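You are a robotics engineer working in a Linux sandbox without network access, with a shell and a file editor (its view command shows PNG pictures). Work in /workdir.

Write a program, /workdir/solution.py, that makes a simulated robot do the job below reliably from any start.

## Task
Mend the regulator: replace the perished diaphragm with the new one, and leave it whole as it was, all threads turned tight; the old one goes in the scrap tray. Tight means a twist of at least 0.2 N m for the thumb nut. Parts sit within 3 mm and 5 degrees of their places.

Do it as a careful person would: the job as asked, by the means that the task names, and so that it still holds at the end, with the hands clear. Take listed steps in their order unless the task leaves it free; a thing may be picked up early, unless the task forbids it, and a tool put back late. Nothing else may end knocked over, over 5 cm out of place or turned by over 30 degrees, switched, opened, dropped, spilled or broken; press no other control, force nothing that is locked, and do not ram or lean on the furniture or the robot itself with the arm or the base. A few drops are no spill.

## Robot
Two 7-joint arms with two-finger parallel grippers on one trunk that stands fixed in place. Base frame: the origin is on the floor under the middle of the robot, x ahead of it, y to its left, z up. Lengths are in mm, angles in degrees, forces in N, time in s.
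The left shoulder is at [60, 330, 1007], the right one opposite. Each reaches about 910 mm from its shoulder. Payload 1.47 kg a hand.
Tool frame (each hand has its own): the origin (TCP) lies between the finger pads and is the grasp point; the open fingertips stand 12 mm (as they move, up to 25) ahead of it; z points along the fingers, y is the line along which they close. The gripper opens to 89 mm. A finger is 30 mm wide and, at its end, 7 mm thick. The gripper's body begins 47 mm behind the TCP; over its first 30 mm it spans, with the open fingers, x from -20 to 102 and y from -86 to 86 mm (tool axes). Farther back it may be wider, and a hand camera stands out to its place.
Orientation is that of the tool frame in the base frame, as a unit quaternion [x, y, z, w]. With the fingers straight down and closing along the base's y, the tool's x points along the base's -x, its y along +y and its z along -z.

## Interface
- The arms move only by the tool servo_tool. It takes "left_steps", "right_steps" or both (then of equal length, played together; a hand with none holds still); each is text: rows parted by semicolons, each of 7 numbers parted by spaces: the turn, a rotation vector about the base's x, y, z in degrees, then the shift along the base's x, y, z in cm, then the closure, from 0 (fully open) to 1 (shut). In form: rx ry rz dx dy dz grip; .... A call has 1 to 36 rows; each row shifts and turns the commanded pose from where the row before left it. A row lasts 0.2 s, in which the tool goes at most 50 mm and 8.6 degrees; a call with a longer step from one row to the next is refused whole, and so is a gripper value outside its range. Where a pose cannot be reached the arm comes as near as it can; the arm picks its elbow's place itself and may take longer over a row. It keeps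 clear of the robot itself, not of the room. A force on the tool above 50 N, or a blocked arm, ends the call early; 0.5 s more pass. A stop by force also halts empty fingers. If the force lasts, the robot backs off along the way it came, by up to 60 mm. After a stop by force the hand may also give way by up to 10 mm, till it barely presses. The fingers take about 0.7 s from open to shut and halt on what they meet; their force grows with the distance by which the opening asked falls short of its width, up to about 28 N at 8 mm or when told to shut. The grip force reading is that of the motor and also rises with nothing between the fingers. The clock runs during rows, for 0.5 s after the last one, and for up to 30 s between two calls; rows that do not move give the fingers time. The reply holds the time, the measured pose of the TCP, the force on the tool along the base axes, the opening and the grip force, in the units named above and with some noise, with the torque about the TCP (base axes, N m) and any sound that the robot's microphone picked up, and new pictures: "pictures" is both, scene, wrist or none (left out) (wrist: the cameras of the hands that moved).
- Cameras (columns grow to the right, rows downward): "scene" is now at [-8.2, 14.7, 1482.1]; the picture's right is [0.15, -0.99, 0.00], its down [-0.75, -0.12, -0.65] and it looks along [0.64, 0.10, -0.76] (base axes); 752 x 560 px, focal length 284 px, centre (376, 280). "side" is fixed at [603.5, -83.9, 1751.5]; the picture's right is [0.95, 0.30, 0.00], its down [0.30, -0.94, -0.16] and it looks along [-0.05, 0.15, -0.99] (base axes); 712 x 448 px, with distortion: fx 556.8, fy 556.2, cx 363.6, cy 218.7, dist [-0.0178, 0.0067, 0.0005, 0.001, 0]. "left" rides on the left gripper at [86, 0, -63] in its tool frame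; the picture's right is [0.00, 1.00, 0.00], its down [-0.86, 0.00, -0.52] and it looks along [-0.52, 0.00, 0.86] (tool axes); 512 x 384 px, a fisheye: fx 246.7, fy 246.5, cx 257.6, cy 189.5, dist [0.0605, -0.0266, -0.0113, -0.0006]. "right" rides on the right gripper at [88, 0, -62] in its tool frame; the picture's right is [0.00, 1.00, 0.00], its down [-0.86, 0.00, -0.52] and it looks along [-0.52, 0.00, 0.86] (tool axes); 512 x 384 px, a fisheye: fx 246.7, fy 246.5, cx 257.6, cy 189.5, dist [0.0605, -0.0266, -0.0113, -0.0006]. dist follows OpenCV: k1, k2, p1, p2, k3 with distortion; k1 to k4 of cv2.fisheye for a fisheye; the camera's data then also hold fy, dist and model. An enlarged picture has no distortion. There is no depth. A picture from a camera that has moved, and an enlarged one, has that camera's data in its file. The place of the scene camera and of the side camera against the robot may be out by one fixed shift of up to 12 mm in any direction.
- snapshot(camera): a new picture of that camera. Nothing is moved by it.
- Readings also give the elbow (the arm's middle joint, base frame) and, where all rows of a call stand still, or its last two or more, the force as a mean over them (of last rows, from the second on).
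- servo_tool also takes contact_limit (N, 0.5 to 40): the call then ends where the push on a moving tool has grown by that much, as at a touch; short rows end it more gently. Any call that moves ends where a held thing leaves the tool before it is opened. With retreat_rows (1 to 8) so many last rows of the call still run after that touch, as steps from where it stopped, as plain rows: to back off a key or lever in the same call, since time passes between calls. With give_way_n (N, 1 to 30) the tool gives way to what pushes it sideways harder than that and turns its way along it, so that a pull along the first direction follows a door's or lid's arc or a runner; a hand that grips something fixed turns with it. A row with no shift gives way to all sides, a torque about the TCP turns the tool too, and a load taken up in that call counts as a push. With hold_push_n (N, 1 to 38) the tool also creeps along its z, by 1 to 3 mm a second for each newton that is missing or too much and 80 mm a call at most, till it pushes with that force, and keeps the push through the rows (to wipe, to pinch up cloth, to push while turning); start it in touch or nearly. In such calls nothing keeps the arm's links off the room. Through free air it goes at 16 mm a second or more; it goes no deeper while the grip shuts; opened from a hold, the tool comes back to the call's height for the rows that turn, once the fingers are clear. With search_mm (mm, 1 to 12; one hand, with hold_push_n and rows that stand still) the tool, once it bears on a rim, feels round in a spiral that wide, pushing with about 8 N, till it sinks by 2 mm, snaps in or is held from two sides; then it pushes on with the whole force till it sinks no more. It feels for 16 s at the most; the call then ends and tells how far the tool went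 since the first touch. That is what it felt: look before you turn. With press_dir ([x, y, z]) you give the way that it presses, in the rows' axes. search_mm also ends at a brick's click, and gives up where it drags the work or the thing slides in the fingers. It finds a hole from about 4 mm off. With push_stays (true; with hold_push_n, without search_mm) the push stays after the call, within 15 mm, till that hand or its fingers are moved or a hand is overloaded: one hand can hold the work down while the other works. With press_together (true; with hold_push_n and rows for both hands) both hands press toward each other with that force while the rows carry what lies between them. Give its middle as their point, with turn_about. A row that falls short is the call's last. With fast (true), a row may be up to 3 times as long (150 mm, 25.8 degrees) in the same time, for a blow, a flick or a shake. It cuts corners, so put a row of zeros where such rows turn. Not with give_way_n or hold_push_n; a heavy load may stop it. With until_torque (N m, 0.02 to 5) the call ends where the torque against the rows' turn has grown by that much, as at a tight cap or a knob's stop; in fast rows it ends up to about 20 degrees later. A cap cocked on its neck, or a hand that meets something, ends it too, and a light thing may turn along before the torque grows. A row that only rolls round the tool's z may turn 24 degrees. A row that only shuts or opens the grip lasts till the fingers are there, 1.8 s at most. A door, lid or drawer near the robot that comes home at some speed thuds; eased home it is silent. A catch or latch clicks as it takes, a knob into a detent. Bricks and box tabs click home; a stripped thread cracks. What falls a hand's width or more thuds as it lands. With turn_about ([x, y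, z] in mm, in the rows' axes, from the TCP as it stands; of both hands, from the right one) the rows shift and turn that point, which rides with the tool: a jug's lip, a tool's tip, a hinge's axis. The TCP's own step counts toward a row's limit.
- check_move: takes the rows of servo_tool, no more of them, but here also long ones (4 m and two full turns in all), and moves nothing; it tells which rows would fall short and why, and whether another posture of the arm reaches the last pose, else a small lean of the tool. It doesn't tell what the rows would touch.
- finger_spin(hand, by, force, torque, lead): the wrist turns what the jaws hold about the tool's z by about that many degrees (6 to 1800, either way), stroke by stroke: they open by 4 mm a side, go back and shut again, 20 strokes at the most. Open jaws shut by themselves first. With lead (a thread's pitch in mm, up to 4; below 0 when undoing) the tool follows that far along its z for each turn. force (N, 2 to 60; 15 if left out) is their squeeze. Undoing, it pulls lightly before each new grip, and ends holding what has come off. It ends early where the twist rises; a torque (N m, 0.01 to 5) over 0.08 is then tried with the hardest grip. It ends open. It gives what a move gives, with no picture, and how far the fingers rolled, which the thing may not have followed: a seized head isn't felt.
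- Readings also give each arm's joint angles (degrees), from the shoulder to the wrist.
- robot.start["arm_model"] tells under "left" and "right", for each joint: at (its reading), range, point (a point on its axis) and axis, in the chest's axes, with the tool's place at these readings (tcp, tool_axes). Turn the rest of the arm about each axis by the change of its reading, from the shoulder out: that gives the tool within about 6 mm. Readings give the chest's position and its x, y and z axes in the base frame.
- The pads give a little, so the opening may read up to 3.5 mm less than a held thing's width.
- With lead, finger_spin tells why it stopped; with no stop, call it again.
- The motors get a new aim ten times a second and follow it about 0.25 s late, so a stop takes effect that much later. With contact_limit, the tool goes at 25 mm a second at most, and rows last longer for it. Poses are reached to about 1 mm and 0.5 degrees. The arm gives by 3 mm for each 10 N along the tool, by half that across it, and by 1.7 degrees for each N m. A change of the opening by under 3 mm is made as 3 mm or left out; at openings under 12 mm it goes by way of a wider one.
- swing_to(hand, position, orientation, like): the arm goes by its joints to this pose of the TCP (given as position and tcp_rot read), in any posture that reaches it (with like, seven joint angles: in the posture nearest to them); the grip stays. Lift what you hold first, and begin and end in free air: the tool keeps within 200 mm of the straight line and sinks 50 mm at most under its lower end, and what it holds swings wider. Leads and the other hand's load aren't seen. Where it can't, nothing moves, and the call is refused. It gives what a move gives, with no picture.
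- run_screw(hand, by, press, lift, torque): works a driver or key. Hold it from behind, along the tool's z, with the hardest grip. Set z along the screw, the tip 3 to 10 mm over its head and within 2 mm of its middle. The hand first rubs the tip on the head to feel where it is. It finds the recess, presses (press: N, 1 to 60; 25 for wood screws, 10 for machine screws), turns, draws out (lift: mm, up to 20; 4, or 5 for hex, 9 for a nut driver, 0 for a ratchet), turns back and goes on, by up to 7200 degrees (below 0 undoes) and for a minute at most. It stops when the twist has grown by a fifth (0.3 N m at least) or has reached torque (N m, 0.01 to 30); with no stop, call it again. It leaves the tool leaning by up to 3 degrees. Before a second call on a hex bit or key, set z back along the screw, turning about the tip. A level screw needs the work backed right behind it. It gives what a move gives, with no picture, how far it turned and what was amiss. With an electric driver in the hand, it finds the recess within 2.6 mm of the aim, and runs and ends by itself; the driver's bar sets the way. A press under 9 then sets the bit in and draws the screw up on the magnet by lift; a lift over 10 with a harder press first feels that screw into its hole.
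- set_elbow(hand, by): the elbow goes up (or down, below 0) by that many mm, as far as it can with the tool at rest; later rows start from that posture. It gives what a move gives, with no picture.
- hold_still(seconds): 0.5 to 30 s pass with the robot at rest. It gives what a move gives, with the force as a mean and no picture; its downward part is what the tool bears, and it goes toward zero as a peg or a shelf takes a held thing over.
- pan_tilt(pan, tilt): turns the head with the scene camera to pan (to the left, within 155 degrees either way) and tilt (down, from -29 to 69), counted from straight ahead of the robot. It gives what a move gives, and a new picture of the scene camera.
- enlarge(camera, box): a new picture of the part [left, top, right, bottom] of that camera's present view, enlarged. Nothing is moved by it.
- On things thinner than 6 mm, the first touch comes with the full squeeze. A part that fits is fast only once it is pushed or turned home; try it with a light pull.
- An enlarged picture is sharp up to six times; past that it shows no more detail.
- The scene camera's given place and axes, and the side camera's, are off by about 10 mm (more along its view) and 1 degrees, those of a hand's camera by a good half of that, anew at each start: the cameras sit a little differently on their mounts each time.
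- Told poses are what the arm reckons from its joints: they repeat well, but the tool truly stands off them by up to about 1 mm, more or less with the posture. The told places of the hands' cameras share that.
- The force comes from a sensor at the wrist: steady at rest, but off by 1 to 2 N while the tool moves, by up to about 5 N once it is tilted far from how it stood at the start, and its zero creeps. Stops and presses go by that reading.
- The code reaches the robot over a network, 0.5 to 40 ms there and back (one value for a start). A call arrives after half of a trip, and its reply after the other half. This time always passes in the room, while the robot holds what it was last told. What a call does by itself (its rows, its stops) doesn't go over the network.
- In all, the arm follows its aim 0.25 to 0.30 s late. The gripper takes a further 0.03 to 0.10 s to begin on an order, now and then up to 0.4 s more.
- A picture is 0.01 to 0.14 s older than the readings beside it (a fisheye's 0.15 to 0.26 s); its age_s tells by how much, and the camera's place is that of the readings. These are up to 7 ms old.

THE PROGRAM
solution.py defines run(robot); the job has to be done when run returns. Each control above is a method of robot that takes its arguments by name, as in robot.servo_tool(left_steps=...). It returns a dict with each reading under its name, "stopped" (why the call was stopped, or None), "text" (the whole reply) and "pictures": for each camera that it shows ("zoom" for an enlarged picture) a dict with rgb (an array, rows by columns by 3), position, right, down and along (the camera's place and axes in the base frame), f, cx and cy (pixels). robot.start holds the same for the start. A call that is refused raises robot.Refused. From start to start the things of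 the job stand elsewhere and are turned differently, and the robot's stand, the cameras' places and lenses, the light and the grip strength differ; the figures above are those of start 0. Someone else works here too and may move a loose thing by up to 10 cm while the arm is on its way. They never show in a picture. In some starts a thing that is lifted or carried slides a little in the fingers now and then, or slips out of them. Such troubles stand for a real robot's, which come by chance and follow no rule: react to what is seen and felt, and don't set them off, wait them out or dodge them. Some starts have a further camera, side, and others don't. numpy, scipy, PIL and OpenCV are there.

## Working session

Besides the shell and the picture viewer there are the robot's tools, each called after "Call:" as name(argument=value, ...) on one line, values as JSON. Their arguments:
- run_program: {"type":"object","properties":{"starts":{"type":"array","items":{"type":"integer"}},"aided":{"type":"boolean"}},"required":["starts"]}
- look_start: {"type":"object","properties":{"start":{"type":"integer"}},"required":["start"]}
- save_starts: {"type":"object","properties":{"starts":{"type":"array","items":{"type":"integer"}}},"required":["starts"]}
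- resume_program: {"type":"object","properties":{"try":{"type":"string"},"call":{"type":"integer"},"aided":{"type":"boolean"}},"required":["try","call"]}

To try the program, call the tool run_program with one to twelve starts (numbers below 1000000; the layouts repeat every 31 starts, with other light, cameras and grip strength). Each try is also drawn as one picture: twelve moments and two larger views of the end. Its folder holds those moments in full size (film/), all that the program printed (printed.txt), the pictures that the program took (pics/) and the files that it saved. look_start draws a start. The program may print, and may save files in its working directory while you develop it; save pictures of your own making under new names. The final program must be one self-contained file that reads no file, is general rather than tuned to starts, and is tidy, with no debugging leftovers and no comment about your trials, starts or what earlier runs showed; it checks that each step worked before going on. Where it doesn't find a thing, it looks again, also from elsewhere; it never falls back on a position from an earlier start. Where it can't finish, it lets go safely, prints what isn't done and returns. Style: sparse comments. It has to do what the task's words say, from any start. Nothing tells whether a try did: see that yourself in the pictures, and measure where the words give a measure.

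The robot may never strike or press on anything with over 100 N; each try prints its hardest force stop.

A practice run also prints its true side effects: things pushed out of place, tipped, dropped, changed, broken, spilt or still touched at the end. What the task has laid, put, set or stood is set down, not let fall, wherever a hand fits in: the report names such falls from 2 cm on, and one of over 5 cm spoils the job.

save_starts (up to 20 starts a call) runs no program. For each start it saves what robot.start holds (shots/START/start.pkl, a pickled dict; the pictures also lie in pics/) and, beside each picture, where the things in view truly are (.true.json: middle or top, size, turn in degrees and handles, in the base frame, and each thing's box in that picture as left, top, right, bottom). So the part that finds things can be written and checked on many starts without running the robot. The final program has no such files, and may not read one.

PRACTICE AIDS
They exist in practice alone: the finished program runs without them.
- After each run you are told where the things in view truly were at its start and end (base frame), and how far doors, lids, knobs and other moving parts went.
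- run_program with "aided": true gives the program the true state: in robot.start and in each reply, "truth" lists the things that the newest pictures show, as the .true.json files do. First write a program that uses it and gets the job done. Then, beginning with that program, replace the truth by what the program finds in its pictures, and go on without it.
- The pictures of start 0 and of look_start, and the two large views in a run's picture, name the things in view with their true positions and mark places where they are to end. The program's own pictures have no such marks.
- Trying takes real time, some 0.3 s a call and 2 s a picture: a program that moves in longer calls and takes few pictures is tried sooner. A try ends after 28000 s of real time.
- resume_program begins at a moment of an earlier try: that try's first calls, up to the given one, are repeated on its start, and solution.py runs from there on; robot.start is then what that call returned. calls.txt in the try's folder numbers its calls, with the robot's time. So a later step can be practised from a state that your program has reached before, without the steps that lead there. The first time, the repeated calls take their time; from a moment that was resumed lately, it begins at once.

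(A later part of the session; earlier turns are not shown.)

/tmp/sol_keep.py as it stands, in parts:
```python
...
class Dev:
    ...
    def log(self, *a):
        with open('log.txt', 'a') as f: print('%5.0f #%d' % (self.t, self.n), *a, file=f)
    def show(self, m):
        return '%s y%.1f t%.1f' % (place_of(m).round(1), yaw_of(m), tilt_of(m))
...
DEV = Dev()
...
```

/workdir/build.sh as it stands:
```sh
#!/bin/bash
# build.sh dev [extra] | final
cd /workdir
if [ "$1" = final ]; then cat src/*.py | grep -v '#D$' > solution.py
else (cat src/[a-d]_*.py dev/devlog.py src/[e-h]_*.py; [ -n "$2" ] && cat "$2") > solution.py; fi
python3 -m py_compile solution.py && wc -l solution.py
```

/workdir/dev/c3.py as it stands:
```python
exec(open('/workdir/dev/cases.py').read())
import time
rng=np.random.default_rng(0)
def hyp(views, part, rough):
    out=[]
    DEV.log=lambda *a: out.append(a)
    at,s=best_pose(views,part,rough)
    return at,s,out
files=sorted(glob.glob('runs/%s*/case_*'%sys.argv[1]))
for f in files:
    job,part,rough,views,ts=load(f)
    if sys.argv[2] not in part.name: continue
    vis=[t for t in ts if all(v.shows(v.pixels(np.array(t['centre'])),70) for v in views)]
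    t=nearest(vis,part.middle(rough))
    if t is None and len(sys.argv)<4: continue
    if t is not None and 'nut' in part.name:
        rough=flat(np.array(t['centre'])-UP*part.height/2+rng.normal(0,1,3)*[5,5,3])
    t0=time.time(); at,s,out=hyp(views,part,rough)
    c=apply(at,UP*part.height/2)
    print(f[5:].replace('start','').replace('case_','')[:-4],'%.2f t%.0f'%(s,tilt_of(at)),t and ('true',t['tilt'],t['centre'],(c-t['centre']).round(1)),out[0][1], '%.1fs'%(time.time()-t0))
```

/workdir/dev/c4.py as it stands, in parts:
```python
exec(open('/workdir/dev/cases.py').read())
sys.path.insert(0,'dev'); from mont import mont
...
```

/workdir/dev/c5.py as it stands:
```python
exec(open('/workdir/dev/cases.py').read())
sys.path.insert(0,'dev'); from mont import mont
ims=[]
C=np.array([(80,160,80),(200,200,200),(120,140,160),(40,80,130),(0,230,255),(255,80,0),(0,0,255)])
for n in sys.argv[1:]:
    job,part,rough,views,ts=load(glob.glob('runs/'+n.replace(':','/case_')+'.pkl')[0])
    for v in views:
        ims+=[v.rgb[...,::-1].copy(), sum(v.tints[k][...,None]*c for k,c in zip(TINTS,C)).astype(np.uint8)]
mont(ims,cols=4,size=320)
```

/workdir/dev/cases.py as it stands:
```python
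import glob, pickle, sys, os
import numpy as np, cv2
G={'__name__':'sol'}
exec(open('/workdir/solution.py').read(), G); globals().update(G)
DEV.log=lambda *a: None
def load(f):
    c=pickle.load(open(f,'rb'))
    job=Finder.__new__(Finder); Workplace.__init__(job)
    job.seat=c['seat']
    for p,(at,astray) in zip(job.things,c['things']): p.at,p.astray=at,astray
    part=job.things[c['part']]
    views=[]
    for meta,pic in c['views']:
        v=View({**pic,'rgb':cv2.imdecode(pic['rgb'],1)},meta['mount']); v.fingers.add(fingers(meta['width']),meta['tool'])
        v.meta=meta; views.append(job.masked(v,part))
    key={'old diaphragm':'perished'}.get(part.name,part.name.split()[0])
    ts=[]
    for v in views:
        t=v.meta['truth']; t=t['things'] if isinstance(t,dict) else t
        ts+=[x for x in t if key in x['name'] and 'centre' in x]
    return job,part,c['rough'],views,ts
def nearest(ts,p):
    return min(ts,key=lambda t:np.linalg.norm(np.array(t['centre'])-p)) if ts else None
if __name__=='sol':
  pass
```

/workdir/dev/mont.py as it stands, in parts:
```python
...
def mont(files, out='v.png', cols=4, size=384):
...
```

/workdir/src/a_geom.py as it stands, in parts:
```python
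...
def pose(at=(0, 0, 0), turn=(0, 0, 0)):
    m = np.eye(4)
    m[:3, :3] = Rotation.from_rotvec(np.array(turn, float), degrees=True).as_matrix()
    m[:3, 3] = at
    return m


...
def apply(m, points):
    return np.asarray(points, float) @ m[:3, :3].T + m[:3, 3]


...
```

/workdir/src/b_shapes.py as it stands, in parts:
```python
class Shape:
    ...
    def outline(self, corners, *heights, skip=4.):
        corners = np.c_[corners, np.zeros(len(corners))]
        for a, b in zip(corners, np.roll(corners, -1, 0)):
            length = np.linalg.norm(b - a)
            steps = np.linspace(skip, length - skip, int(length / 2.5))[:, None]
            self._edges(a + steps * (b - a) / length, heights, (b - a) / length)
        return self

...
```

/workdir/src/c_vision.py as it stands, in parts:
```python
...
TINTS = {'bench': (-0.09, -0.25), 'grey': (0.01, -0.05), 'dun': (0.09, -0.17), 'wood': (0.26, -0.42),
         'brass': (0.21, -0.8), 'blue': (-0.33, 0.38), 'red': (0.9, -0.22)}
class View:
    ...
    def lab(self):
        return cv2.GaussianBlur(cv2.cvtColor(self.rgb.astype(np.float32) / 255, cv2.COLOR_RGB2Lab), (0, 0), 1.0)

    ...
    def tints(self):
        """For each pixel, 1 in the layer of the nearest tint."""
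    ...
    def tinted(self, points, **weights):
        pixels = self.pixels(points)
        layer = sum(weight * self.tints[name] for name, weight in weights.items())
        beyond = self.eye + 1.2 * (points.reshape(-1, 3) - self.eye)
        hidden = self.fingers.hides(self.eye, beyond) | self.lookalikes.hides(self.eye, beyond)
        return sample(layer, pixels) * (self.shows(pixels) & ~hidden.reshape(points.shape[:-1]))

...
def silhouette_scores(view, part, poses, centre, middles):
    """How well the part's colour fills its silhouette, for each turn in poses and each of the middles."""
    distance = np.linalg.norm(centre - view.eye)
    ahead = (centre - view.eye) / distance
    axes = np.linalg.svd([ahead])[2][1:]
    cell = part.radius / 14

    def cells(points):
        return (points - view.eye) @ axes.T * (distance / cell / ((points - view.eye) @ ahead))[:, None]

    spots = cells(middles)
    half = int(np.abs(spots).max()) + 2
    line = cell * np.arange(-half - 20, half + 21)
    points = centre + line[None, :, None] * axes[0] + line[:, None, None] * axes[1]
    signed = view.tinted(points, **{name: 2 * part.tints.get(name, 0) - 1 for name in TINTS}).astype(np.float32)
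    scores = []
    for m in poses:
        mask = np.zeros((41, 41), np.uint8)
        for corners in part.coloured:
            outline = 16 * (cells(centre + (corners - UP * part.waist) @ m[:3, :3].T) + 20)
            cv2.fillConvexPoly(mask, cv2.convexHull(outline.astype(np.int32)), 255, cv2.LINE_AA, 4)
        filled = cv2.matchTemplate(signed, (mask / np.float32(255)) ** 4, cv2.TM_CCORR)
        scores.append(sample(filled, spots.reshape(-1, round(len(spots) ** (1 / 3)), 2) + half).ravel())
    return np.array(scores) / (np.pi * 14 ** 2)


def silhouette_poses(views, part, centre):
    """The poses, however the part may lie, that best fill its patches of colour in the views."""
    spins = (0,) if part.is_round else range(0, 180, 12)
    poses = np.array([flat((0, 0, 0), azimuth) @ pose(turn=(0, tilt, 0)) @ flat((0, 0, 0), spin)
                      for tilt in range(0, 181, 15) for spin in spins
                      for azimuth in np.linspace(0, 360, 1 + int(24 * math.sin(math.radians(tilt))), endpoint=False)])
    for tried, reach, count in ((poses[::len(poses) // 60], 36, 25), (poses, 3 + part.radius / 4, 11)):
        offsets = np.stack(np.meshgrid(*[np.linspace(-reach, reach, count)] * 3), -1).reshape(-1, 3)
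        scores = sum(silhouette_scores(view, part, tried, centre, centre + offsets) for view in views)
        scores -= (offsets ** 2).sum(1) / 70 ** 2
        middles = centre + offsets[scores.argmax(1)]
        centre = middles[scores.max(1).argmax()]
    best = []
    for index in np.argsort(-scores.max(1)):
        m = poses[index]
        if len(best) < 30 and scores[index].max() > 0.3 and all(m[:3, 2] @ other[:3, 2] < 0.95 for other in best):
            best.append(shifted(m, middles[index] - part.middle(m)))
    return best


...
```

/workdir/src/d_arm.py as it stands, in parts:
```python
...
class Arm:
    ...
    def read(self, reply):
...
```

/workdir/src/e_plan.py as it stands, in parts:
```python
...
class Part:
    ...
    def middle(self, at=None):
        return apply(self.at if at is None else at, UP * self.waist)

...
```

```bash
cd /workdir; cat > dev/lg <<'EOF'
#!/bin/bash
# lg RUN from to
grep -v 'stroke\|force on the tool changed\|hypoth' /workdir/runs/$1/log.txt | awk -F'#' -v a=${2:-0} -v b=${3:-99999} '{split($2,x," "); if (x[1]>=a && x[1]<=b) print}' | sed 's/np.int64//; s/np.True_/T/; s/np.False_/F/; s/np.float64//; s/true yaw/ty/' | cut -c1-${W:-190}
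EOF
chmod +x dev/lg; dev/lg 020_start2 32 330
```

```text
   56 #32   regulator left [ 652.4 -123.7  797.9] y90.6 t0.0 0.71
   60 #34   regulator left [ 650.9 -121.9  797.8] y90.6 t0.0 0.75
   60 #34 calibrated left [ 655.5 -120.3  799.1] y90.1 t0.0 0.7 5 [-1.6 -2.  -3.3] | err [ 0.5 -0.3 -0.9] ty -90.0 tilt 0
   60 #34 == finding the tray and the new diaphragm
   77 #44   examine scrap tray [651.5 148.9 738.9] y-0.1 t0.0 0.5 | err [-3.5 -1.1 -1.1] ty -90.0 tilt 0
   94 #54   examine new diaphragm [ 742.8 -108.1  738.8] y-0.0 t0.2 0.91 | err [-1.2  0.9 -1.2] ty -40.0 tilt 0
   94 #54 == taking off the first nut
  102 #56 pick thumb nut right [654.3 -75.3 835. ] y-90 lean -0 roll 0 (26, True, 0)
  105 #58   see thumb nut [654.1 -75.8 807. ] y90.2 t0.0 1.0 1.0 | err [-0.9  0.2 -1. ] ty -90.0 tilt 0
  108 #61   in hand thumb nut [-0.61  0.31 27.71] tilt [ 0.3 -0.1] yaw -0.2 w38.0 [0.99] | err [-0.5  0.1 -0.9] ty -90.0 tilt 0
  108 #61 home thumb nut [654.5 -75.9 807.1] y90.2 t0.0
  210 #88 free after 25 [654.8 -75.8 848.8] y-44.9 t0.2 w24.8 f[0.0, 0.1, -0.4] tq[-0.04, 0.0, 0.0]
  219 #92 set down thumb nut [549.4 -73.8 766.9] y-74.9 t0.3 w24.8 f[0.4, 0.0, 0.5] tq[0.0, 0.06, 0.0] True -0.1
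  222 #95   see thumb nut [549.6 -74.1 738.7] y90.2 t0.0 0.99 1.0 | err [-0.4 -0.1 -1.3] ty -36.0 tilt 0
  222 #95 == taking off the second nut
  226 #98 pick thumb nut right [ 654.5 -163.3  835. ] y-90 lean -0 roll 0 (26, True, 0)
  229 #100   see thumb nut [ 654.2 -163.5  806.7] y90.2 t0.0 1.0 1.0 | err [-0.8  0.5 -1.3] ty -90.0 tilt 0
  232 #103   in hand thumb nut [ 4.49 -0.21 24.52] tilt [-2.8  0. ] yaw 0.1 w37.6 [0.83] | err [-1.   4.7  2.8] ty -90.0 tilt 0
  232 #103 home thumb nut [ 654.  -159.   810.8] y90.2 t0.0
  332 #130 free after 25 [ 655.3 -163.8  849. ] y-44.9 t0.0 w24.8 f[0.3, 0.1, -0.3] tq[-0.02, 0.05, -0.01]
  342 #134 set down thumb nut [ 549.6 -164.2  766.8] y-105.0 t0.1 w24.8 f[0.1, 0.3, 0.3] tq[-0.03, -0.01, 0.0] True -0.2
  344 #137   see thumb nut [ 549.5 -164.1  739.1] y90.2 t0.0 1.0 1.0 | err [-0.5 -0.1 -0.9] ty -67.0 tilt 0
  344 #137 == taking off the cover
  350 #140 pick cover right [ 654.4 -119.3  834.5] y-90 lean -0 roll 0 ((34), T, (0.008481920349102268))
  353 #142   see cover [ 654.2 -118.4  799.2] y91.0 t0.0 0.8 1.0 | err [-0.8  0.6 -0.8] ty -89.0 tilt 0
  356 #145   in hand cover [-0.07 -0.07 35.87] tilt [ 0.  -0.3] yaw 0.1 w46.0 [0.72] | err [-1.   0.9 -1.4] ty -89.0 tilt 0
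  356 #145 home cover [ 654.  -118.1  798.6] y91.0 t0.0
  367 #150 set down cover [ 554.8 -274.3  774.6] y-89.8 t0.3 w34.4 f[0.0, 0.4, 0.5] tq[-0.05, 0.01, 0.0] True -0.5
  370 #153   see cover [ 554.4 -274.3  739.2] y90.0 t0.0 0.86 1.0 | err [-0.6  0.7 -0.8] ty -90.0 tilt 0
  370 #153 == measuring the recess
  370 #153 == scrapping the old diaphragm
  375 #156 pick old diaphragm right [ 654.4 -119.3  828.1] y-90 lean -0 roll 0 ((12), T, (0.008481920349102268))
  378 #158   see old diaphragm [ 654.4 -119.6  794.2] y90.2 t0.0 0.9 0.97 | err [-0.6  0.4 -0.8] ty -90.0 tilt 0
  382 #161   in hand old diaphragm [-0.39 -0.15 34.12] tilt [0.  0.1] yaw 0.2 w23.6 [0.88] | err [-0.8  0.3 -1. ] ty -90.0 tilt 0
  382 #161 home old diaphragm [ 654.2 -119.6  794. ] y90.2 t0.0
  392 #166 set down old diaphragm [ 569.9 -119.7  773.5] y-29.7 t0.4 w10.8 f[0.1, 0.1, 0.7] tq[-0.02, 0.01, 0.0] True 0.4
  395 #169   see old diaphragm [ 570.8 -119.4  739.2] y90.2 t0.0 0.92 0.96 | err [-0.2  0.6 -0.8] ty -30.0 tilt 0
  395 #169 pick old diaphragm left [ 570.8 -119.4  773.1] y30 lean -0 roll 0 ((12), T, (2.991518079651346))
  406 #175   see old diaphragm [ 572.  -120.2  739.7] y90.2 t0.0 0.95 0.96 | err [ 1.  -0.2 -0.3] ty -30.0 tilt 0
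  418 #182   see scrap tray [655.5 150.  738.9] y0.0 t0.0 0.81 1.0 | err [ 0.5  0.  -1.1] ty -90.0 tilt 0
  424 #185 set down old diaphragm [655.8 150.2 776.9] y89.9 t0.0 w10.8 f[-0.5, 0.2, 0.8] tq[-0.06, -0.11, 0.01] True -0.2
  427 #188   see old diaphragm [656.3 148.6 743.3] y90.2 t0.0 0.97 0.95 | err [ 0.3 -0.4 -0.7] ty 30.0 tilt 0
  427 #188 == fitting the new diaphragm
  439 #194 pick new diaphragm right [ 732.3 -108.1  774.3] y-180 lean 30 roll 0 ((12), F, (54.1823210101134))
  445 #196   see new diaphragm [ 743.2 -108.3  739.3] y90.2 t0.0 0.96 1.0 | err [-0.8  0.7 -0.7] ty -40.0 tilt 0
  461 #203 set down new diaphragm [569.7  40.2 774.9] y-90.1 t29.9 w10.8 f[0.0, 0.1, 0.7] tq[-0.07, -0.02, -0.01] True 0.6
  475 #212   examine new diaphragm [569.2  51.4 738.6] y0.0 t0.4 0.82 | err [-0.8  0.5 -1.4] ty 50.0 tilt 0
  475 #212 pick new diaphragm right [569.2  51.4 773.1] y-90 lean -0 roll 0 ((12), T, (0.008481920349101557))
  482 #214   see new diaphragm [569.3  51.3 739.3] y90.2 t0.0 0.92 0.87 | err [-0.7  0.3 -0.7] ty 50.0 tilt 0
  492 #220   in hand new diaphragm [ 1.   -0.99 32.86] tilt [-0.5  0.1] yaw -0.0 w10.8 [0.61, 0.89, 0.88, 0.75, 0.56, 0.43] | err [-0.6  1.2  0.6] ty 50.0 tilt 1
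  500 #226 lower new diaphragm [-0.4  0.1  1.7] [ 654.8 -120.5  828.5] y-89.8 t0.3 w10.8 f[0.0, 0.1, 0.5] tq[0.01, 0.0, 0.01]
  502 #229   see new diaphragm [ 654.5 -120.3  794.1] y90.2 t0.0 0.91 0.86 | err [-0.5  0.7 -0.9] ty 50.0 tilt 0
  502 #229 == fitting the cover
  502 #229 pick cover right [ 554.4 -274.4  774.5] y-90 lean -0 roll 0 ((34), T, (0.00029636917645419207))
  507 #232   see cover [ 554.4 -274.5  739.5] y90.0 t0.0 0.83 1.0 | err [-0.6  0.5 -0.5] ty -90.0 tilt 0
  516 #238   in hand cover [ 0.23 -0.41 35.19] tilt [-0.1 -0.2] yaw 0.1 w34.4 [0.78] | err [-0.9  0.3 -0.5] ty -89.0 tilt 0
  524 #244 lower cover [ 0.8  0.6 17.4] [ 655.2 -117.7  851.2] y-88.9 t0.2 w34.4 f[-0.1, -0.2, 0.8] tq[0.02, 0.01, 0.01]
  543 #245     reply: the right tool went since the first touch: [0.3, 0.1, -0.5]
  543 #245 searched cover [ 1.  -0.3 -0.2] [ 655.4 -118.6  833.6] y-90.1 t0.4 w34.4 f[-3.2, -2.5, 7.7] tq[-0.05, -0.03, 0.02]
  546 #248   see cover [ 655.  -118.5  798.6] y89.7 t0.0 0.75 1.0 | err [-0.   0.5 -1.4] ty -90.0 tilt 0
  546 #248 == fitting the first nut
  546 #248 pick thumb nut right [549.5 -73.9 767. ] y-75 lean -0 roll 0 ((26), T, (0.7584819203491023))
  549 #250   see thumb nut [549.6 -74.  738.9] y90.2 t0.0 1.0 1.0 | err [-0.4 -0.  -1.1] ty -36.0 tilt 0
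  558 #256   in hand thumb nut [-0.12 -0.68 27.64] tilt [ 0.1 -0.2] yaw 0.0 w24.8 [1.0] | err [-0.5  0.3 -1.1] ty -51.0 tilt 1
  566 #262 lower thumb nut [-0.4 -0.   5.8] [654.8 -75.8 840.5] y-89.5 t0.2 w24.8 f[0.0, 0.0, 0.4] tq[0.02, 0.04, 0.01]
  674 #287     reply: stopped in row 10 (right hand): the torque grew by the amount asked; the commanded pose is now the measured one
  674 #287 run down after 24 [654.6 -75.9 834.7] y-63.8 t0.1 w24.4 f[-0.8, 0.2, 0.3] tq[0.05, 0.02, -0.15]
  678 #289     reply: stopped in row 5 (right hand): the torque grew by the amount asked; the commanded pose is now the measured one
  678 #289 tight 0.33 [654.7 -75.7 834.8] y-76.8 t0.1 w24.8 f[0.1, -0.1, 0.0] tq[0.04, 0.05, -0.16] stopped in row 5 (right hand): the torque grew by 
  681 #292   see thumb nut [654.4 -75.9 806.9] y90.2 t0.0 1.0 1.0 | err [-0.6  0.1 -1.1] ty -75.0 tilt 0
  681 #292 == fitting the second nut
  681 #292 pick thumb nut right [ 549.5 -164.1  767. ] y-105 lean -0 roll 0 ((26), T, (0.7415180796508992))
  685 #295   see thumb nut [ 549.2 -164.   739.2] y90.2 t0.0 1.0 1.0 | err [-0.8  0.  -0.8] ty -67.0 tilt 0
  694 #301   in hand thumb nut [ 0.01 -0.54 28.16] tilt [-0.2  0. ] yaw -0.0 w24.8 [0.99] | err [-0.3  0.3 -1. ] ty -53.0 tilt 0
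  698 #304 lower thumb nut [ 0.3 -0.2  5.3] [ 654.8 -159.2  844.2] y-89.8 t0.3 w24.8 f[0.0, 0.1, 0.8] tq[0.0, -0.04, 0.01]
  705 #306     reply: stopped in row 10 (right hand): the torque grew by the amount asked; the commanded pose is now the measured one
  705 #306 run down after 1 [ 654.4 -166.   844.8] y-63.8 t0.7 w16.0 f[0.0, -1.3, 1.3] tq[0.01, 0.02, 0.01]
  710 #308     reply: stopped in row 7 (right hand): the torque grew by the amount asked; the commanded pose is now the measured one
  710 #308 tight 0.33 [ 650.5 -165.6  838.9] y-81.0 t0.6 w16.0 f[-1.6, -0.8, 1.1] tq[0.01, 0.01, 0.04] stopped in row 7 (right hand): the torque grew by 
  710 #309 TROUBLE row 2 steps farther than a row can; nothing moved
  720 #316   examine thumb nut [ 640.  -142.6  814.6] y0.0 t5.1 0.22 | err [-7.3  8.3  2.5] ty -80.0 tilt 90
  743 #327   examine thumb nut [ 657.3 -155.1  801. ] y1.9 t20.6 0.45 | err [  7.   -2.5 -11.5] ty -80.0 tilt 90
```

```bash
cd /workdir; dev/lg 020_start6 180 300
```

```text
  418 #180 set down old diaphragm [655.9 299.2 778.4] y90.2 t0.0 w10.8 f[-0.2, -0.3, 0.7] tq[0.06, -0.07, -0.01] True 0.1
  421 #183   see old diaphragm [656.8 299.3 744.1] y89.5 t0.0 0.94 0.7 | err [ 0.8 -0.7  0.1] ty -90.0 tilt 0
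  421 #183 == fitting the new diaphragm
  421 #183 pick new diaphragm left [533.   20.8 774.3] y90 lean -0 roll 0 ((12), T, (0.024005616024614086))
  425 #186   see new diaphragm [533.1  20.6 739.8] y89.5 t0.0 0.91 0.86 | err [ 1.1 -0.4 -0.2] ty -68.0 tilt 0
  434 #192   in hand new diaphragm [ 0.31 -0.78 33.48] tilt [-1.1  0. ] yaw -0.0 w10.8 [0.65, 0.87, 0.82, 0.76, 0.66, 0.47] | err [ 0.9 -2.   0.4] ty -69.0 tilt 0
  442 #198 lower new diaphragm [-0.3  0.1  0.3] [654.5  29.3 829.5] y89.5 t0.0 w10.8 f[-0.4, -0.1, 0.4] tq[0.05, -0.07, 0.0]
  445 #201   see new diaphragm [655.9  29.5 795.5] y89.5 t0.0 0.93 0.86 | err [ 0.9 -0.5  0.5] ty -69.0 tilt 0
  445 #201 == fitting the cover
  445 #201 pick cover left [552.1 -86.6 775.7] y89 lean -0 roll 0 ((34), T, (0.025927578244615293))
  448 #204   see cover [552.3 -86.3 740.4] y89.5 t0.0 0.9 1.0 | err [ 1.3 -1.3  0.4] ty -90.0 tilt 0
  456 #209     reply: stopped in row 4 (left hand): the held thing left the tool; the commanded pose is now the measured one
  456 #209 TROUBLE the cover slipped out of the fingers
  469 #217   examine cover [549.2 -85.4 739.2] y90.7 t0.2 0.75 | err [ 1.2 -0.4 -0.8] ty -89.0 tilt 0
  469 #217 pick cover left [549.2 -85.4 775.7] y91 lean -0 roll 0 ((34), T, (0.03447113794343295))
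  478 #219   see cover [549.3 -85.8 740.4] y90.6 t0.0 0.88 1.0 | err [ 1.3 -0.8  0.4] ty -89.0 tilt 0
  484 #223     reply: stopped in row 6 (left hand): the held thing left the tool; the commanded pose is now the measured one
  484 #223 TROUBLE the cover slipped out of the fingers
  497 #232   examine cover [548.3 -85.2 739.9] y90.8 t0.3 0.79 | err [ 0.4 -1.2 -0.1] ty -89.0 tilt 0
  497 #232 pick cover left [548.3 -85.2 775.7] y91 lean -0 roll 0 ((34), T, (0.03872131122808682))
  508 #234   see cover [548.6 -85.3 739.9] y90.8 t0.0 0.89 1.0 | err [ 0.6 -1.3 -0.1] ty -89.0 tilt 0
  516 #239     reply: stopped in row 6 (left hand): the held thing left the tool; the commanded pose is now the measured one
  516 #239 TROUBLE the cover slipped out of the fingers
  531 #247   examine cover [556.9 -80.  740.1] y-82.1 t0.1 0.78 | err [ 0.9 -1.   0.1] ty -82.0 tilt 0
  531 #247 pick cover left [556.9 -80.  775.7] y98 lean -0 roll 0 ((34), T, (0.3946908665514208))
  540 #249   see cover [557.  -79.9 740. ] y-82.1 t0.0 0.88 1.0 | err [ 1.  -0.9 -0. ] ty -82.0 tilt 0
  550 #255   in hand cover [-0.39 -0.86 36.62] tilt [0.4 0. ] yaw 0.0 w34.3 [0.86] | err [ 1.2 -1.  -0.7] ty -90.0 tilt 0
  560 #261 lower cover [ 0.4 -0.2 -0.2] [655.2  29.7 835.7] y89.9 t0.1 w34.3 f[-0.1, 0.0, 0.5] tq[0.01, -0.11, 0.01]
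  562 #264   see cover [655.8  29.9 799.9] y89.9 t0.0 0.81 1.0 | err [ 0.8 -1.1 -0.1] ty -90.0 tilt 0
  562 #264 == fitting the first nut
  562 #264 pick thumb nut left [552.1 102.4 768.2] y90 lean -0 roll 0 ((26), T, (0.024005616024614086))
  565 #266   see thumb nut [552.1 102.9 739.9] y89.5 t0.0 1.0 1.0 | err [ 1.1 -1.1 -0.1] ty -52.0 tilt 0
  574 #272   in hand thumb nut [-0.24 -0.91 28.2 ] tilt [0.1 0. ] yaw 0.0 w24.8 [1.0] | err [ 1.5 -1.1 -0.5] ty -54.0 tilt 0
  579 #276 lower thumb nut [-0.  -0.2  5.5] [655.2  72.2 842. ] y89.9 t0.2 w24.8 f[-0.1, 0.0, 0.0] tq[0.0, -0.05, -0.01]
```

```bash
cd /workdir; W=170 dev/lg 020_start2 310 400 | head -24; grep hypoth runs/020_start2/log.txt | sed -n 4,14p; python3 dev/c5.py 020_start2:316 020_start2:327; cp v.png v1.png; ls runs/020_start2/pics | sed -n 20,30p
```

```text
  720 #316   examine thumb nut [ 640.  -142.6  814.6] y0.0 t5.1 0.22 | err [-7.3  8.3  2.5] ty -80.0 tilt 90
  743 #327   examine thumb nut [ 657.3 -155.1  801. ] y1.9 t20.6 0.45 | err [  7.   -2.5 -11.5] ty -80.0 tilt 90
  750 #331   examine thumb nut [718.2 -57.  741.5] y-0.1 t9.9 0.0 | err [ 61.8  18.8 -66.6] ty -75.0 tilt 0
  780 #346   examine thumb nut [ 651.3 -158.2  830.1] y-77.2 t119.3 0.48 | err [ 1.8 -0.4  6.2] ty -80.0 tilt 90
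  791 #352 TROUBLE the thumb nut was not found
  801 #357   examine thumb nut [ 640.1 -142.6  814.5] y0.1 t4.9 0.24 | err [-7.3  8.1  2.5] ty -80.0 tilt 90
  823 #368   examine thumb nut [ 657.4 -154.7  801.3] y1.8 t20.5 0.49 | err [  7.   -2.2 -11.2] ty -80.0 tilt 90
  830 #372   examine thumb nut [721.  -58.4 745.7] y-0.5 t20.7 0.0 | err [ 63.2  17.2 -62.8] ty -75.0 tilt 0
  859 #387   examine thumb nut [ 646.8 -155.8  800.7] y-0.5 t10.2 0.44 | err [ -2.4  -5.6 -11.4] ty -80.0 tilt 90
  870 #393 TROUBLE the thumb nut was not found
  879 #398   examine thumb nut [ 650.2 -150.7  819.1] y0.3 t30.8 0.36 | err [2.3 4.4 5.9] ty -80.0 tilt 90
  720 #316    hypotheses [(5, 0.22)]
  743 #327    hypotheses [(19, 0.41)]
  750 #331    hypotheses [(10, 0.0)]
  780 #346    hypotheses [(123, 0.42), (7, 0.4), (62, 0.38), (113, 0.33)]
  801 #357    hypotheses [(5, 0.24)]
  823 #368    hypotheses [(19, 0.43)]
  830 #372    hypotheses [(2, 0.0)]
  859 #387    hypotheses [(6, 0.37)]
  879 #398    hypotheses [(14, 0.33)]
  902 #409    hypotheses [(19, 0.37)]
  909 #413    hypotheses [(1, 0.0)]
015_zoom.png
017_zoom.json
017_zoom.png
029_zoom.json
029_zoom.png
032_zoom.json
032_zoom.png
034_zoom.json
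034_zoom.png
037_zoom.json
037_zoom.png
```

View /workdir/v1.png

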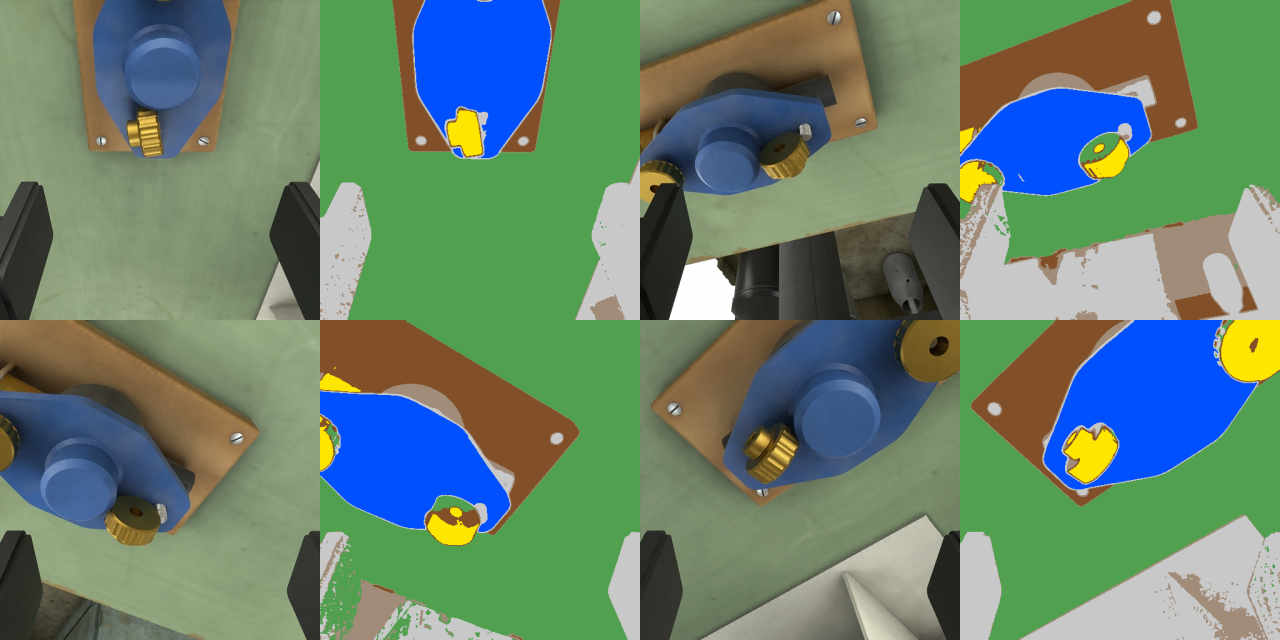

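```bash
cd /workdir; cat > dev/c6.py <<'EOF'
exec(open('/workdir/dev/cases.py').read())
job,part,rough,views,ts=load(glob.glob('runs/'+sys.argv[1].replace(':','/case_')+'.pkl')[0])
print(rough[:3,3],[(p.name,None if p.at is None else p.at[:3,3].round(),p.astray) for p in job.things])
c=np.array([648.,-151,820])
for v in views:
    print(v.eye, v.tinted(c[None,None],brass=1), len(v.lookalikes.solids))
    print(silhouette_scores(v,part,[pose(turn=(0,90,0)),pose()],c,c+np.zeros((8,3)))[:,0])
print([DEV.show(m) for m in silhouette_poses(views,part,part.middle(rough))][:5])
print([DEV.show(m) for m in silhouette_poses(views,part,c)][:5])
EOF
python3 dev/c6.py 020_start2:316;python3 dev/c6.py 020_start2:327
```

```text
[ 653.98748974 -158.98036656  814.76727067] [('thumb nut', array([654., -76., 807.]), False), ('thumb nut', array([ 654., -159.,  815.]), True), ('cover', array([ 655., -118.,  799.]), False), ('old diaphragm', array([656., 149., 743.]), False), ('new diaphragm', array([ 655., -120.,  794.]), False), ('scrap tray', array([655., 150., 739.]), False)]
[644.21675836 -69.63648763 947.30503835] [[1.]] 2
[ 0.1464966  -0.09690104]
[ 739.64490117 -178.95533953  947.90188916] [[1.]] 2
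[-0.16375685 -0.25573853]
[]
[]
[ 672.87582901 -152.71060414  799.1       ] [('thumb nut', array([654., -76., 807.]), False), ('thumb nut', array([ 654., -159.,  815.]), True), ('cover', array([ 655., -118.,  799.]), False), ('old diaphragm', array([656., 149., 743.]), False), ('new diaphragm', array([ 655., -120.,  794.]), False), ('scrap tray', array([655., 150., 739.]), False)]
[744.09854069 -99.00545118 947.49517008] [[0.]] 2
[-0.17431208 -0.23900177]
[ 599.13374681 -101.9874873   947.90152362] [[1.]] 2
[0.09862215 0.0595515 ]
[]
[]
```

```bash
cd /workdir; cat > dev/c6.py <<'EOF'
exec(open('/workdir/dev/cases.py').read())
sys.path.insert(0,'dev'); from mont import mont
job,part,rough,views,ts=load(glob.glob('runs/'+sys.argv[1].replace(':','/case_')+'.pkl')[0])
c=np.array([652.,-151,820])
ims=[]
real=cv2.matchTemplate
def spy(a,b,m):
    r=real(a,b,m); print(a.shape,b.sum(),(a>0).sum(),r.max()/615, np.unravel_index(r.argmax(),r.shape),r.shape)
    ims.extend([cv2.resize(np.dstack([(x*120+128).astype(np.uint8)]*3),(300,300),interpolation=0) for x in (a,np.pad(b,(len(a)-41)//2))]); return r
cv2.matchTemplate=spy
for v in views:
    print(silhouette_scores(v,part,[pose(turn=(0,90,0))],c,c+np.zeros((8,3)))[:,0])
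mont(ims,cols=4,size=300)
EOF
python3 dev/c6.py 020_start2:316
```

```text
(45, 45) 475.4381 323 0.27135488 (np.int64(0), np.int64(3)) (5, 5)
[0.23860604]
(45, 45) 639.98456 267 -0.17176096 (np.int64(3), np.int64(2)) (5, 5)
[-0.1743291]
```

View /workdir/v.png

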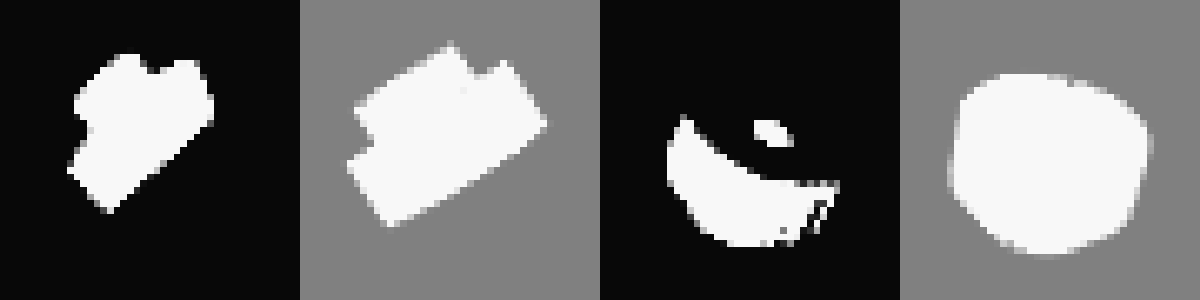

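```bash
cd /workdir; python3 - <<'EOF'
def sub(p, old, new):
    s=open(p).read(); assert s.count(old)==1, (p, old, s.count(old)); open(p,'w').write(s.replace(old,new))
p='src/c_vision.py'
sub(p,"{name: 2 * part.tints.get(name, 0) - 1 for name in TINTS}","{name: part.tints.get(name, -0.5) for name in TINTS}")
sub(p,"""            cv2.fillConvexPoly(mask, cv2.convexHull(outline.astype(np.int32)), 255, cv2.LINE_AA, 4)
        filled = cv2.matchTemplate(signed, (mask / np.float32(255)) ** 4, cv2.TM_CCORR)
""","""            cv2.fillConvexPoly(mask, cv2.convexHull(outline.astype(np.int32)), 255, cv2.LINE_AA, 4)
        filled = cv2.matchTemplate(signed, (cv2.blur(mask, (2, 2)) / np.float32(255)) ** 8, cv2.TM_CCORR)
""")
s=open(p).read().replace("(cv2.blur(mask, (2, 2)) / np.float32(255)) ** 8","(cv2.GaussianBlur(mask, (0, 0), 0.7) / np.float32(255)) ** 6"); open(p,'w').write(s)
sub(p,"scores[index].max() > 0.3","scores[index].max() > 0.15")
EOF
./build.sh dev; python3 dev/c6.py 020_start2:316; sed -i "s/if t is not None and 'nut' in part.name:/if t is not None and 'nut' in part.name and '018' in f:/" dev/c3.py; python3 dev/c3.py 020_start2 nut 2>&1 | sed 's/np.float32//g; s/np.float64//g; s/array//' | cut -c1-250
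```

```text
1527 solution.py
(45, 45) 419.07983 327 0.42360353 (np.int64(0), np.int64(3)) (5, 5)
[0.39217463]
(45, 45) 584.06244 273 0.17594413 (np.int64(4), np.int64(3)) (5, 5)
[0.16327251]
020_2/316 0.76 t91 ('true', 90, [648.0, -151.0, 820.0], ([-0.4,  0.4,  0.8])) [(91, 0.76), (91, 0.74), (92, 0.69), (91, 0.69)] 3.5s
020_2/327 0.73 t90 ('true', 90, [648.0, -151.0, 820.0], ([-0.7,  0.6, -0.5])) [(90, 0.72), (90, 0.7), (82, 0.56), (118, 0.47)] 3.5s
020_2/346 0.64 t90 ('true', 90, [648.0, -151.0, 820.0], ([-0.6,  0.7, -0.5])) [(90, 0.64), (101, 0.49), (135, 0.48), (27, 0.45)] 3.5s
020_2/357 0.75 t91 ('true', 90, [648.0, -151.0, 820.0], ([-0.5,  0.4,  0.7])) [(91, 0.75), (91, 0.73), (91, 0.7), (92, 0.69)] 3.4s
020_2/368 0.75 t89 ('true', 90, [648.0, -151.0, 820.0], ([-1. ,  0.6, -0.7])) [(90, 0.74), (90, 0.71), (79, 0.55), (81, 0.49)] 3.2s
020_2/387 0.64 t90 ('true', 90, [648.0, -151.0, 820.0], ([-0.6,  0.5, -0.6])) [(90, 0.64), (131, 0.53), (141, 0.46), (121, 0.46)] 3.2s
020_2/398 0.76 t91 ('true', 90, [648.0, -151.0, 820.0], ([-0.5,  0.2,  0.6])) [(91, 0.76), (91, 0.73), (91, 0.71), (92, 0.7)] 3.1s
020_2/409 0.73 t90 ('true', 90, [648.0, -151.0, 820.0], ([-0.8,  0.7, -0.7])) [(90, 0.72), (90, 0.66), (82, 0.56), (72, 0.52)] 3.8s
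020_2/428 0.65 t90 ('true', 90, [648.0, -151.0, 820.0], ([-0.7,  0.8, -0.3])) [(90, 0.65), (100, 0.53), (134, 0.48), (139, 0.42)] 3.5s
020_2/439 0.77 t91 ('true', 90, [648.0, -151.0, 820.0], ([-0.6,  0.4,  0.7])) [(91, 0.77), (91, 0.73), (91, 0.72), (92, 0.71)] 3.3s
020_2/450 0.74 t89 ('true', 90, [648.0, -151.0, 820.0], ([-0.8,  0.7, -0.2])) [(89, 0.74), (90, 0.71), (80, 0.53), (81, 0.5)] 3.5s
020_2/469 0.65 t90 ('true', 90, [648.0, -151.0, 820.0], ([-0.9,  0.6, -0.4])) [(90, 0.65), (131, 0.49), (139, 0.47), (93, 0.47)] 3.3s
020_2/480 0.76 t91 ('true', 90, [648.0, -151.0, 820.0], ([-0.5,  0. ,  0.4])) [(91, 0.76), (91, 0.71), (91, 0.71), (92, 0.6)] 3.2s
020_2/491 0.75 t89 ('true', 90, [648.0, -151.0, 820.0], ([-0.7,  0.6, -0.8])) [(90, 0.74), (90, 0.69), (81, 0.55), (81, 0.5)] 3.4s
020_2/510 0.65 t90 ('true', 90, [648.0, -151.0, 820.0], ([-0.7,  0.5, -0.5])) [(90, 0.65), (90, 0.65), (99, 0.53), (132, 0.52)] 3.4s
020_2/521 0.72 t91 ('true', 90, [648.0, -151.0, 820.0], ([-0.8,  0.8,  0.2])) [(91, 0.72), (91, 0.72), (92, 0.71), (91, 0.69)] 3.2s
020_2/532 0.75 t90 ('true', 90, [648.0, -151.0, 820.0], ([-1. ,  0.4, -0.6])) [(90, 0.73), (90, 0.7), (79, 0.5), (75, 0.5)] 3.2s
020_2/551 0.68 t87 ('true', 90, [648.0, -151.0, 820.0], ([-0.4,  0.8, -0.5])) [(87, 0.68), (89, 0.63), (47, 0.62), (47, 0.59)] 3.3s
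```

```bash
cd /workdir; cat > dev/h1.py <<'EOF'
exec(open('/workdir/dev/cases.py').read())
for r in sorted(glob.glob('runs/01[8]_*')+glob.glob('runs/02*')):
    fs=sorted(glob.glob(r+'/state_*.pkl'))
    if not fs: continue
    s=pickle.load(open(fs[-1],'rb')); seats={a['side']:a['seat'] for a in s['arms']}
    out=[]
    for k,off in ((0,(44,0,8)),(1,(-44,0,8)),(2,(0,0,0)),(3,(0,0,-5))):
        for side,h in s['parts'][k]['homes'].items():
            p=apply(seats[side],off); ax=s['parts'][k]['axes'].get(side)
            out.append('%s%s %s%s'%('nNcd'[k],side[0],(h[:3,3]-p).round(1),'' if ax is None else ' ax%s'%(ax-p[:2]).round(1)))
    print(r[5:],' | '.join(out))
EOF
python3 dev/h1.py; grep -h 'lower\|searched' runs/020*/log.txt | cut -c1-150
```

```text
018_start10 nl [ 0.4 -0.5  0.2] ax[ 0.8 -1. ] | Nr [-0.2 -0.1 -0.1] ax[0.1 0.1] | cr [-0.1  0.8 -0.1] | dl [-0.1 -0.3  0.5]
018_start15 nr [ 1.8 -0.4  0.2] ax[ 1.3 -0.3] | Nr [ 0.3 -0.1  0. ] ax[-1.2 -1.5] | cr [ 0.9  0.8 -0.4] | dl [ 0.2  0.1 -0.2]
018_start2 nr [-0.4 -0.1  0.1] ax[ 0.6 -0.2] | Nr [ 0.1 -0.3  0.1] ax[ 0.6 -0.4] | cr [-0.3  0.8 -0. ] | dr [-0.2 -0.1  0.1]
018_start6 nl [ 0.1 -0.1  0.1] ax[-0.1  0.4] | Nr [-0.3 -0.3 -0.2] ax[-0.3  0.2] | cl [-0.1  1.5 -0.9] | dl [ 0.3 -0.  -0.1]
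020_start10 nl [ 0.2 -0.3 -0.3] ax[-0.8  0.1] | Nr [ 0.2 -0.2  0. ] ax[ 0.1 -0.6] | cr [-0.   0.8 -0.3] | dl [ 0.1 -0.1  0. ]
020_start15 nr [ 0.  -0.4 -0. ] ax[ 0.8 -0.4] | Nr [-0.1 -0.2  0. ] ax[ 0.1 -0.5] | cr [-0.5  0.7 -0.3] | dr [ 0.1 -0.2  0.1] | dl [ 0.2  0.1 -0.1]
020_start2 nr [ 0.2 -0.6 -0. ] ax[ 0.3 -0.8] | Nr [-0.6  4.3  3.7] ax[ 0.3 -0.9] | cr [-0.4  1.2 -0.5] | dr [-0.2 -0.3 -0.1]
020_start6 nl [ 0.  -0.2  0. ] ax[-1.   1.1] | Nr [-0.3  0.3 -0.1] ax[-0.5 -0. ] | cl [-0.1  1.4 -1. ] | dl [-0.1 -0.   0.4]
  487 #218 lower new diaphragm [0.1 0.  0.1] [655.3 -20.  829.7] y90.1 t0.2 w10.8 f[0.0, 0.6, 0.3] tq[-0.07, -0.02, 0.0]
  517 #236 lower cover [0.6 0.3 0.3] [656.2 -19.3 836.1] y-89.6 t0.0 w34.3 f[0.4, -0.7, 1.2] tq[0.11, 0.0, -0.03]
  542 #254 lower thumb nut [-0.   0.1  8.2] [655.7  24.6 845.2] y90.4 t0.1 w24.9 f[-1.1, 0.6, -0.7] tq[-0.08, -0.01, 0.0]
  679 #299 lower thumb nut [ 0.  -0.   5.8] [655.8 -64.5 842.4] y-89.7 t0.0 w24.9 f[-0.5, -0.1, 0.9] tq[-0.02, -0.06, -0.01]
  447 #198 lower new diaphragm [0.1 0.8 0.7] [655.2 -70.  828.8] y-89.5 t0.3 w10.8 f[0.2, -0.7, 0.1] tq[0.09, -0.01, -0.02]
  472 #216 lower cover [-0.2 -0.2 -0. ] [654.  -68.8 834.8] y-89.6 t0.2 w34.5 f[0.1, -0.3, 0.5] tq[0.01, 0.02, -0.01]
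  491 #230 lower thumb nut [0.2 0.1 7.5] [655.2 -25.7 843. ] y-89.6 t0.3 w24.8 f[-1.6, -1.1, -0.7] tq[0.03, -0.02, -0.02]
  624 #272 lower thumb nut [0.  0.1 5.9] [ 654.7 -114.5  841.6] y-90.1 t0.0 w24.8 f[-0.1, -0.8, -0.2] tq[0.1, 0.0, 0.0]
  500 #226 lower new diaphragm [-0.4  0.1  1.7] [ 654.8 -120.5  828.5] y-89.8 t0.3 w10.8 f[0.0, 0.1, 0.5] tq[0.01, 0.0, 0.01]
  524 #244 lower cover [ 0.8  0.6 17.4] [ 655.2 -117.7  851.2] y-88.9 t0.2 w34.4 f[-0.1, -0.2, 0.8] tq[0.02, 0.01, 0.01]
  543 #245 searched cover [ 1.  -0.3 -0.2] [ 655.4 -118.6  833.6] y-90.1 t0.4 w34.4 f[-3.2, -2.5, 7.7] tq[-0.05, -0.03, 0.02]
  566 #262 lower thumb nut [-0.4 -0.   5.8] [654.8 -75.8 840.5] y-89.5 t0.2 w24.8 f[0.0, 0.0, 0.4] tq[0.02, 0.04, 0.01]
  698 #304 lower thumb nut [ 0.3 -0.2  5.3] [ 654.8 -159.2  844.2] y-89.8 t0.3 w24.8 f[0.0, 0.1, 0.8] tq[0.0, -0.04, 0.01]
  442 #198 lower new diaphragm [-0.3  0.1  0.3] [654.5  29.3 829.5] y89.5 t0.0 w10.8 f[-0.4, -0.1, 0.4] tq[0.05, -0.07, 0.0]
  560 #261 lower cover [ 0.4 -0.2 -0.2] [655.2  29.7 835.7] y89.9 t0.1 w34.3 f[-0.1, 0.0, 0.5] tq[0.01, -0.11, 0.01]
  579 #276 lower thumb nut [-0.  -0.2  5.5] [655.2  72.2 842. ] y89.9 t0.2 w24.8 f[-0.1, 0.0, 0.0] tq[0.0, -0.05, -0.01]
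  720 #324 lower thumb nut [ 0.2 -0.1  6. ] [655.2 -14.  841.7] y-90.2 t0.0 w24.8 f[0.3, 0.3, 0.5] tq[-0.04, 0.0, 0.01]
```

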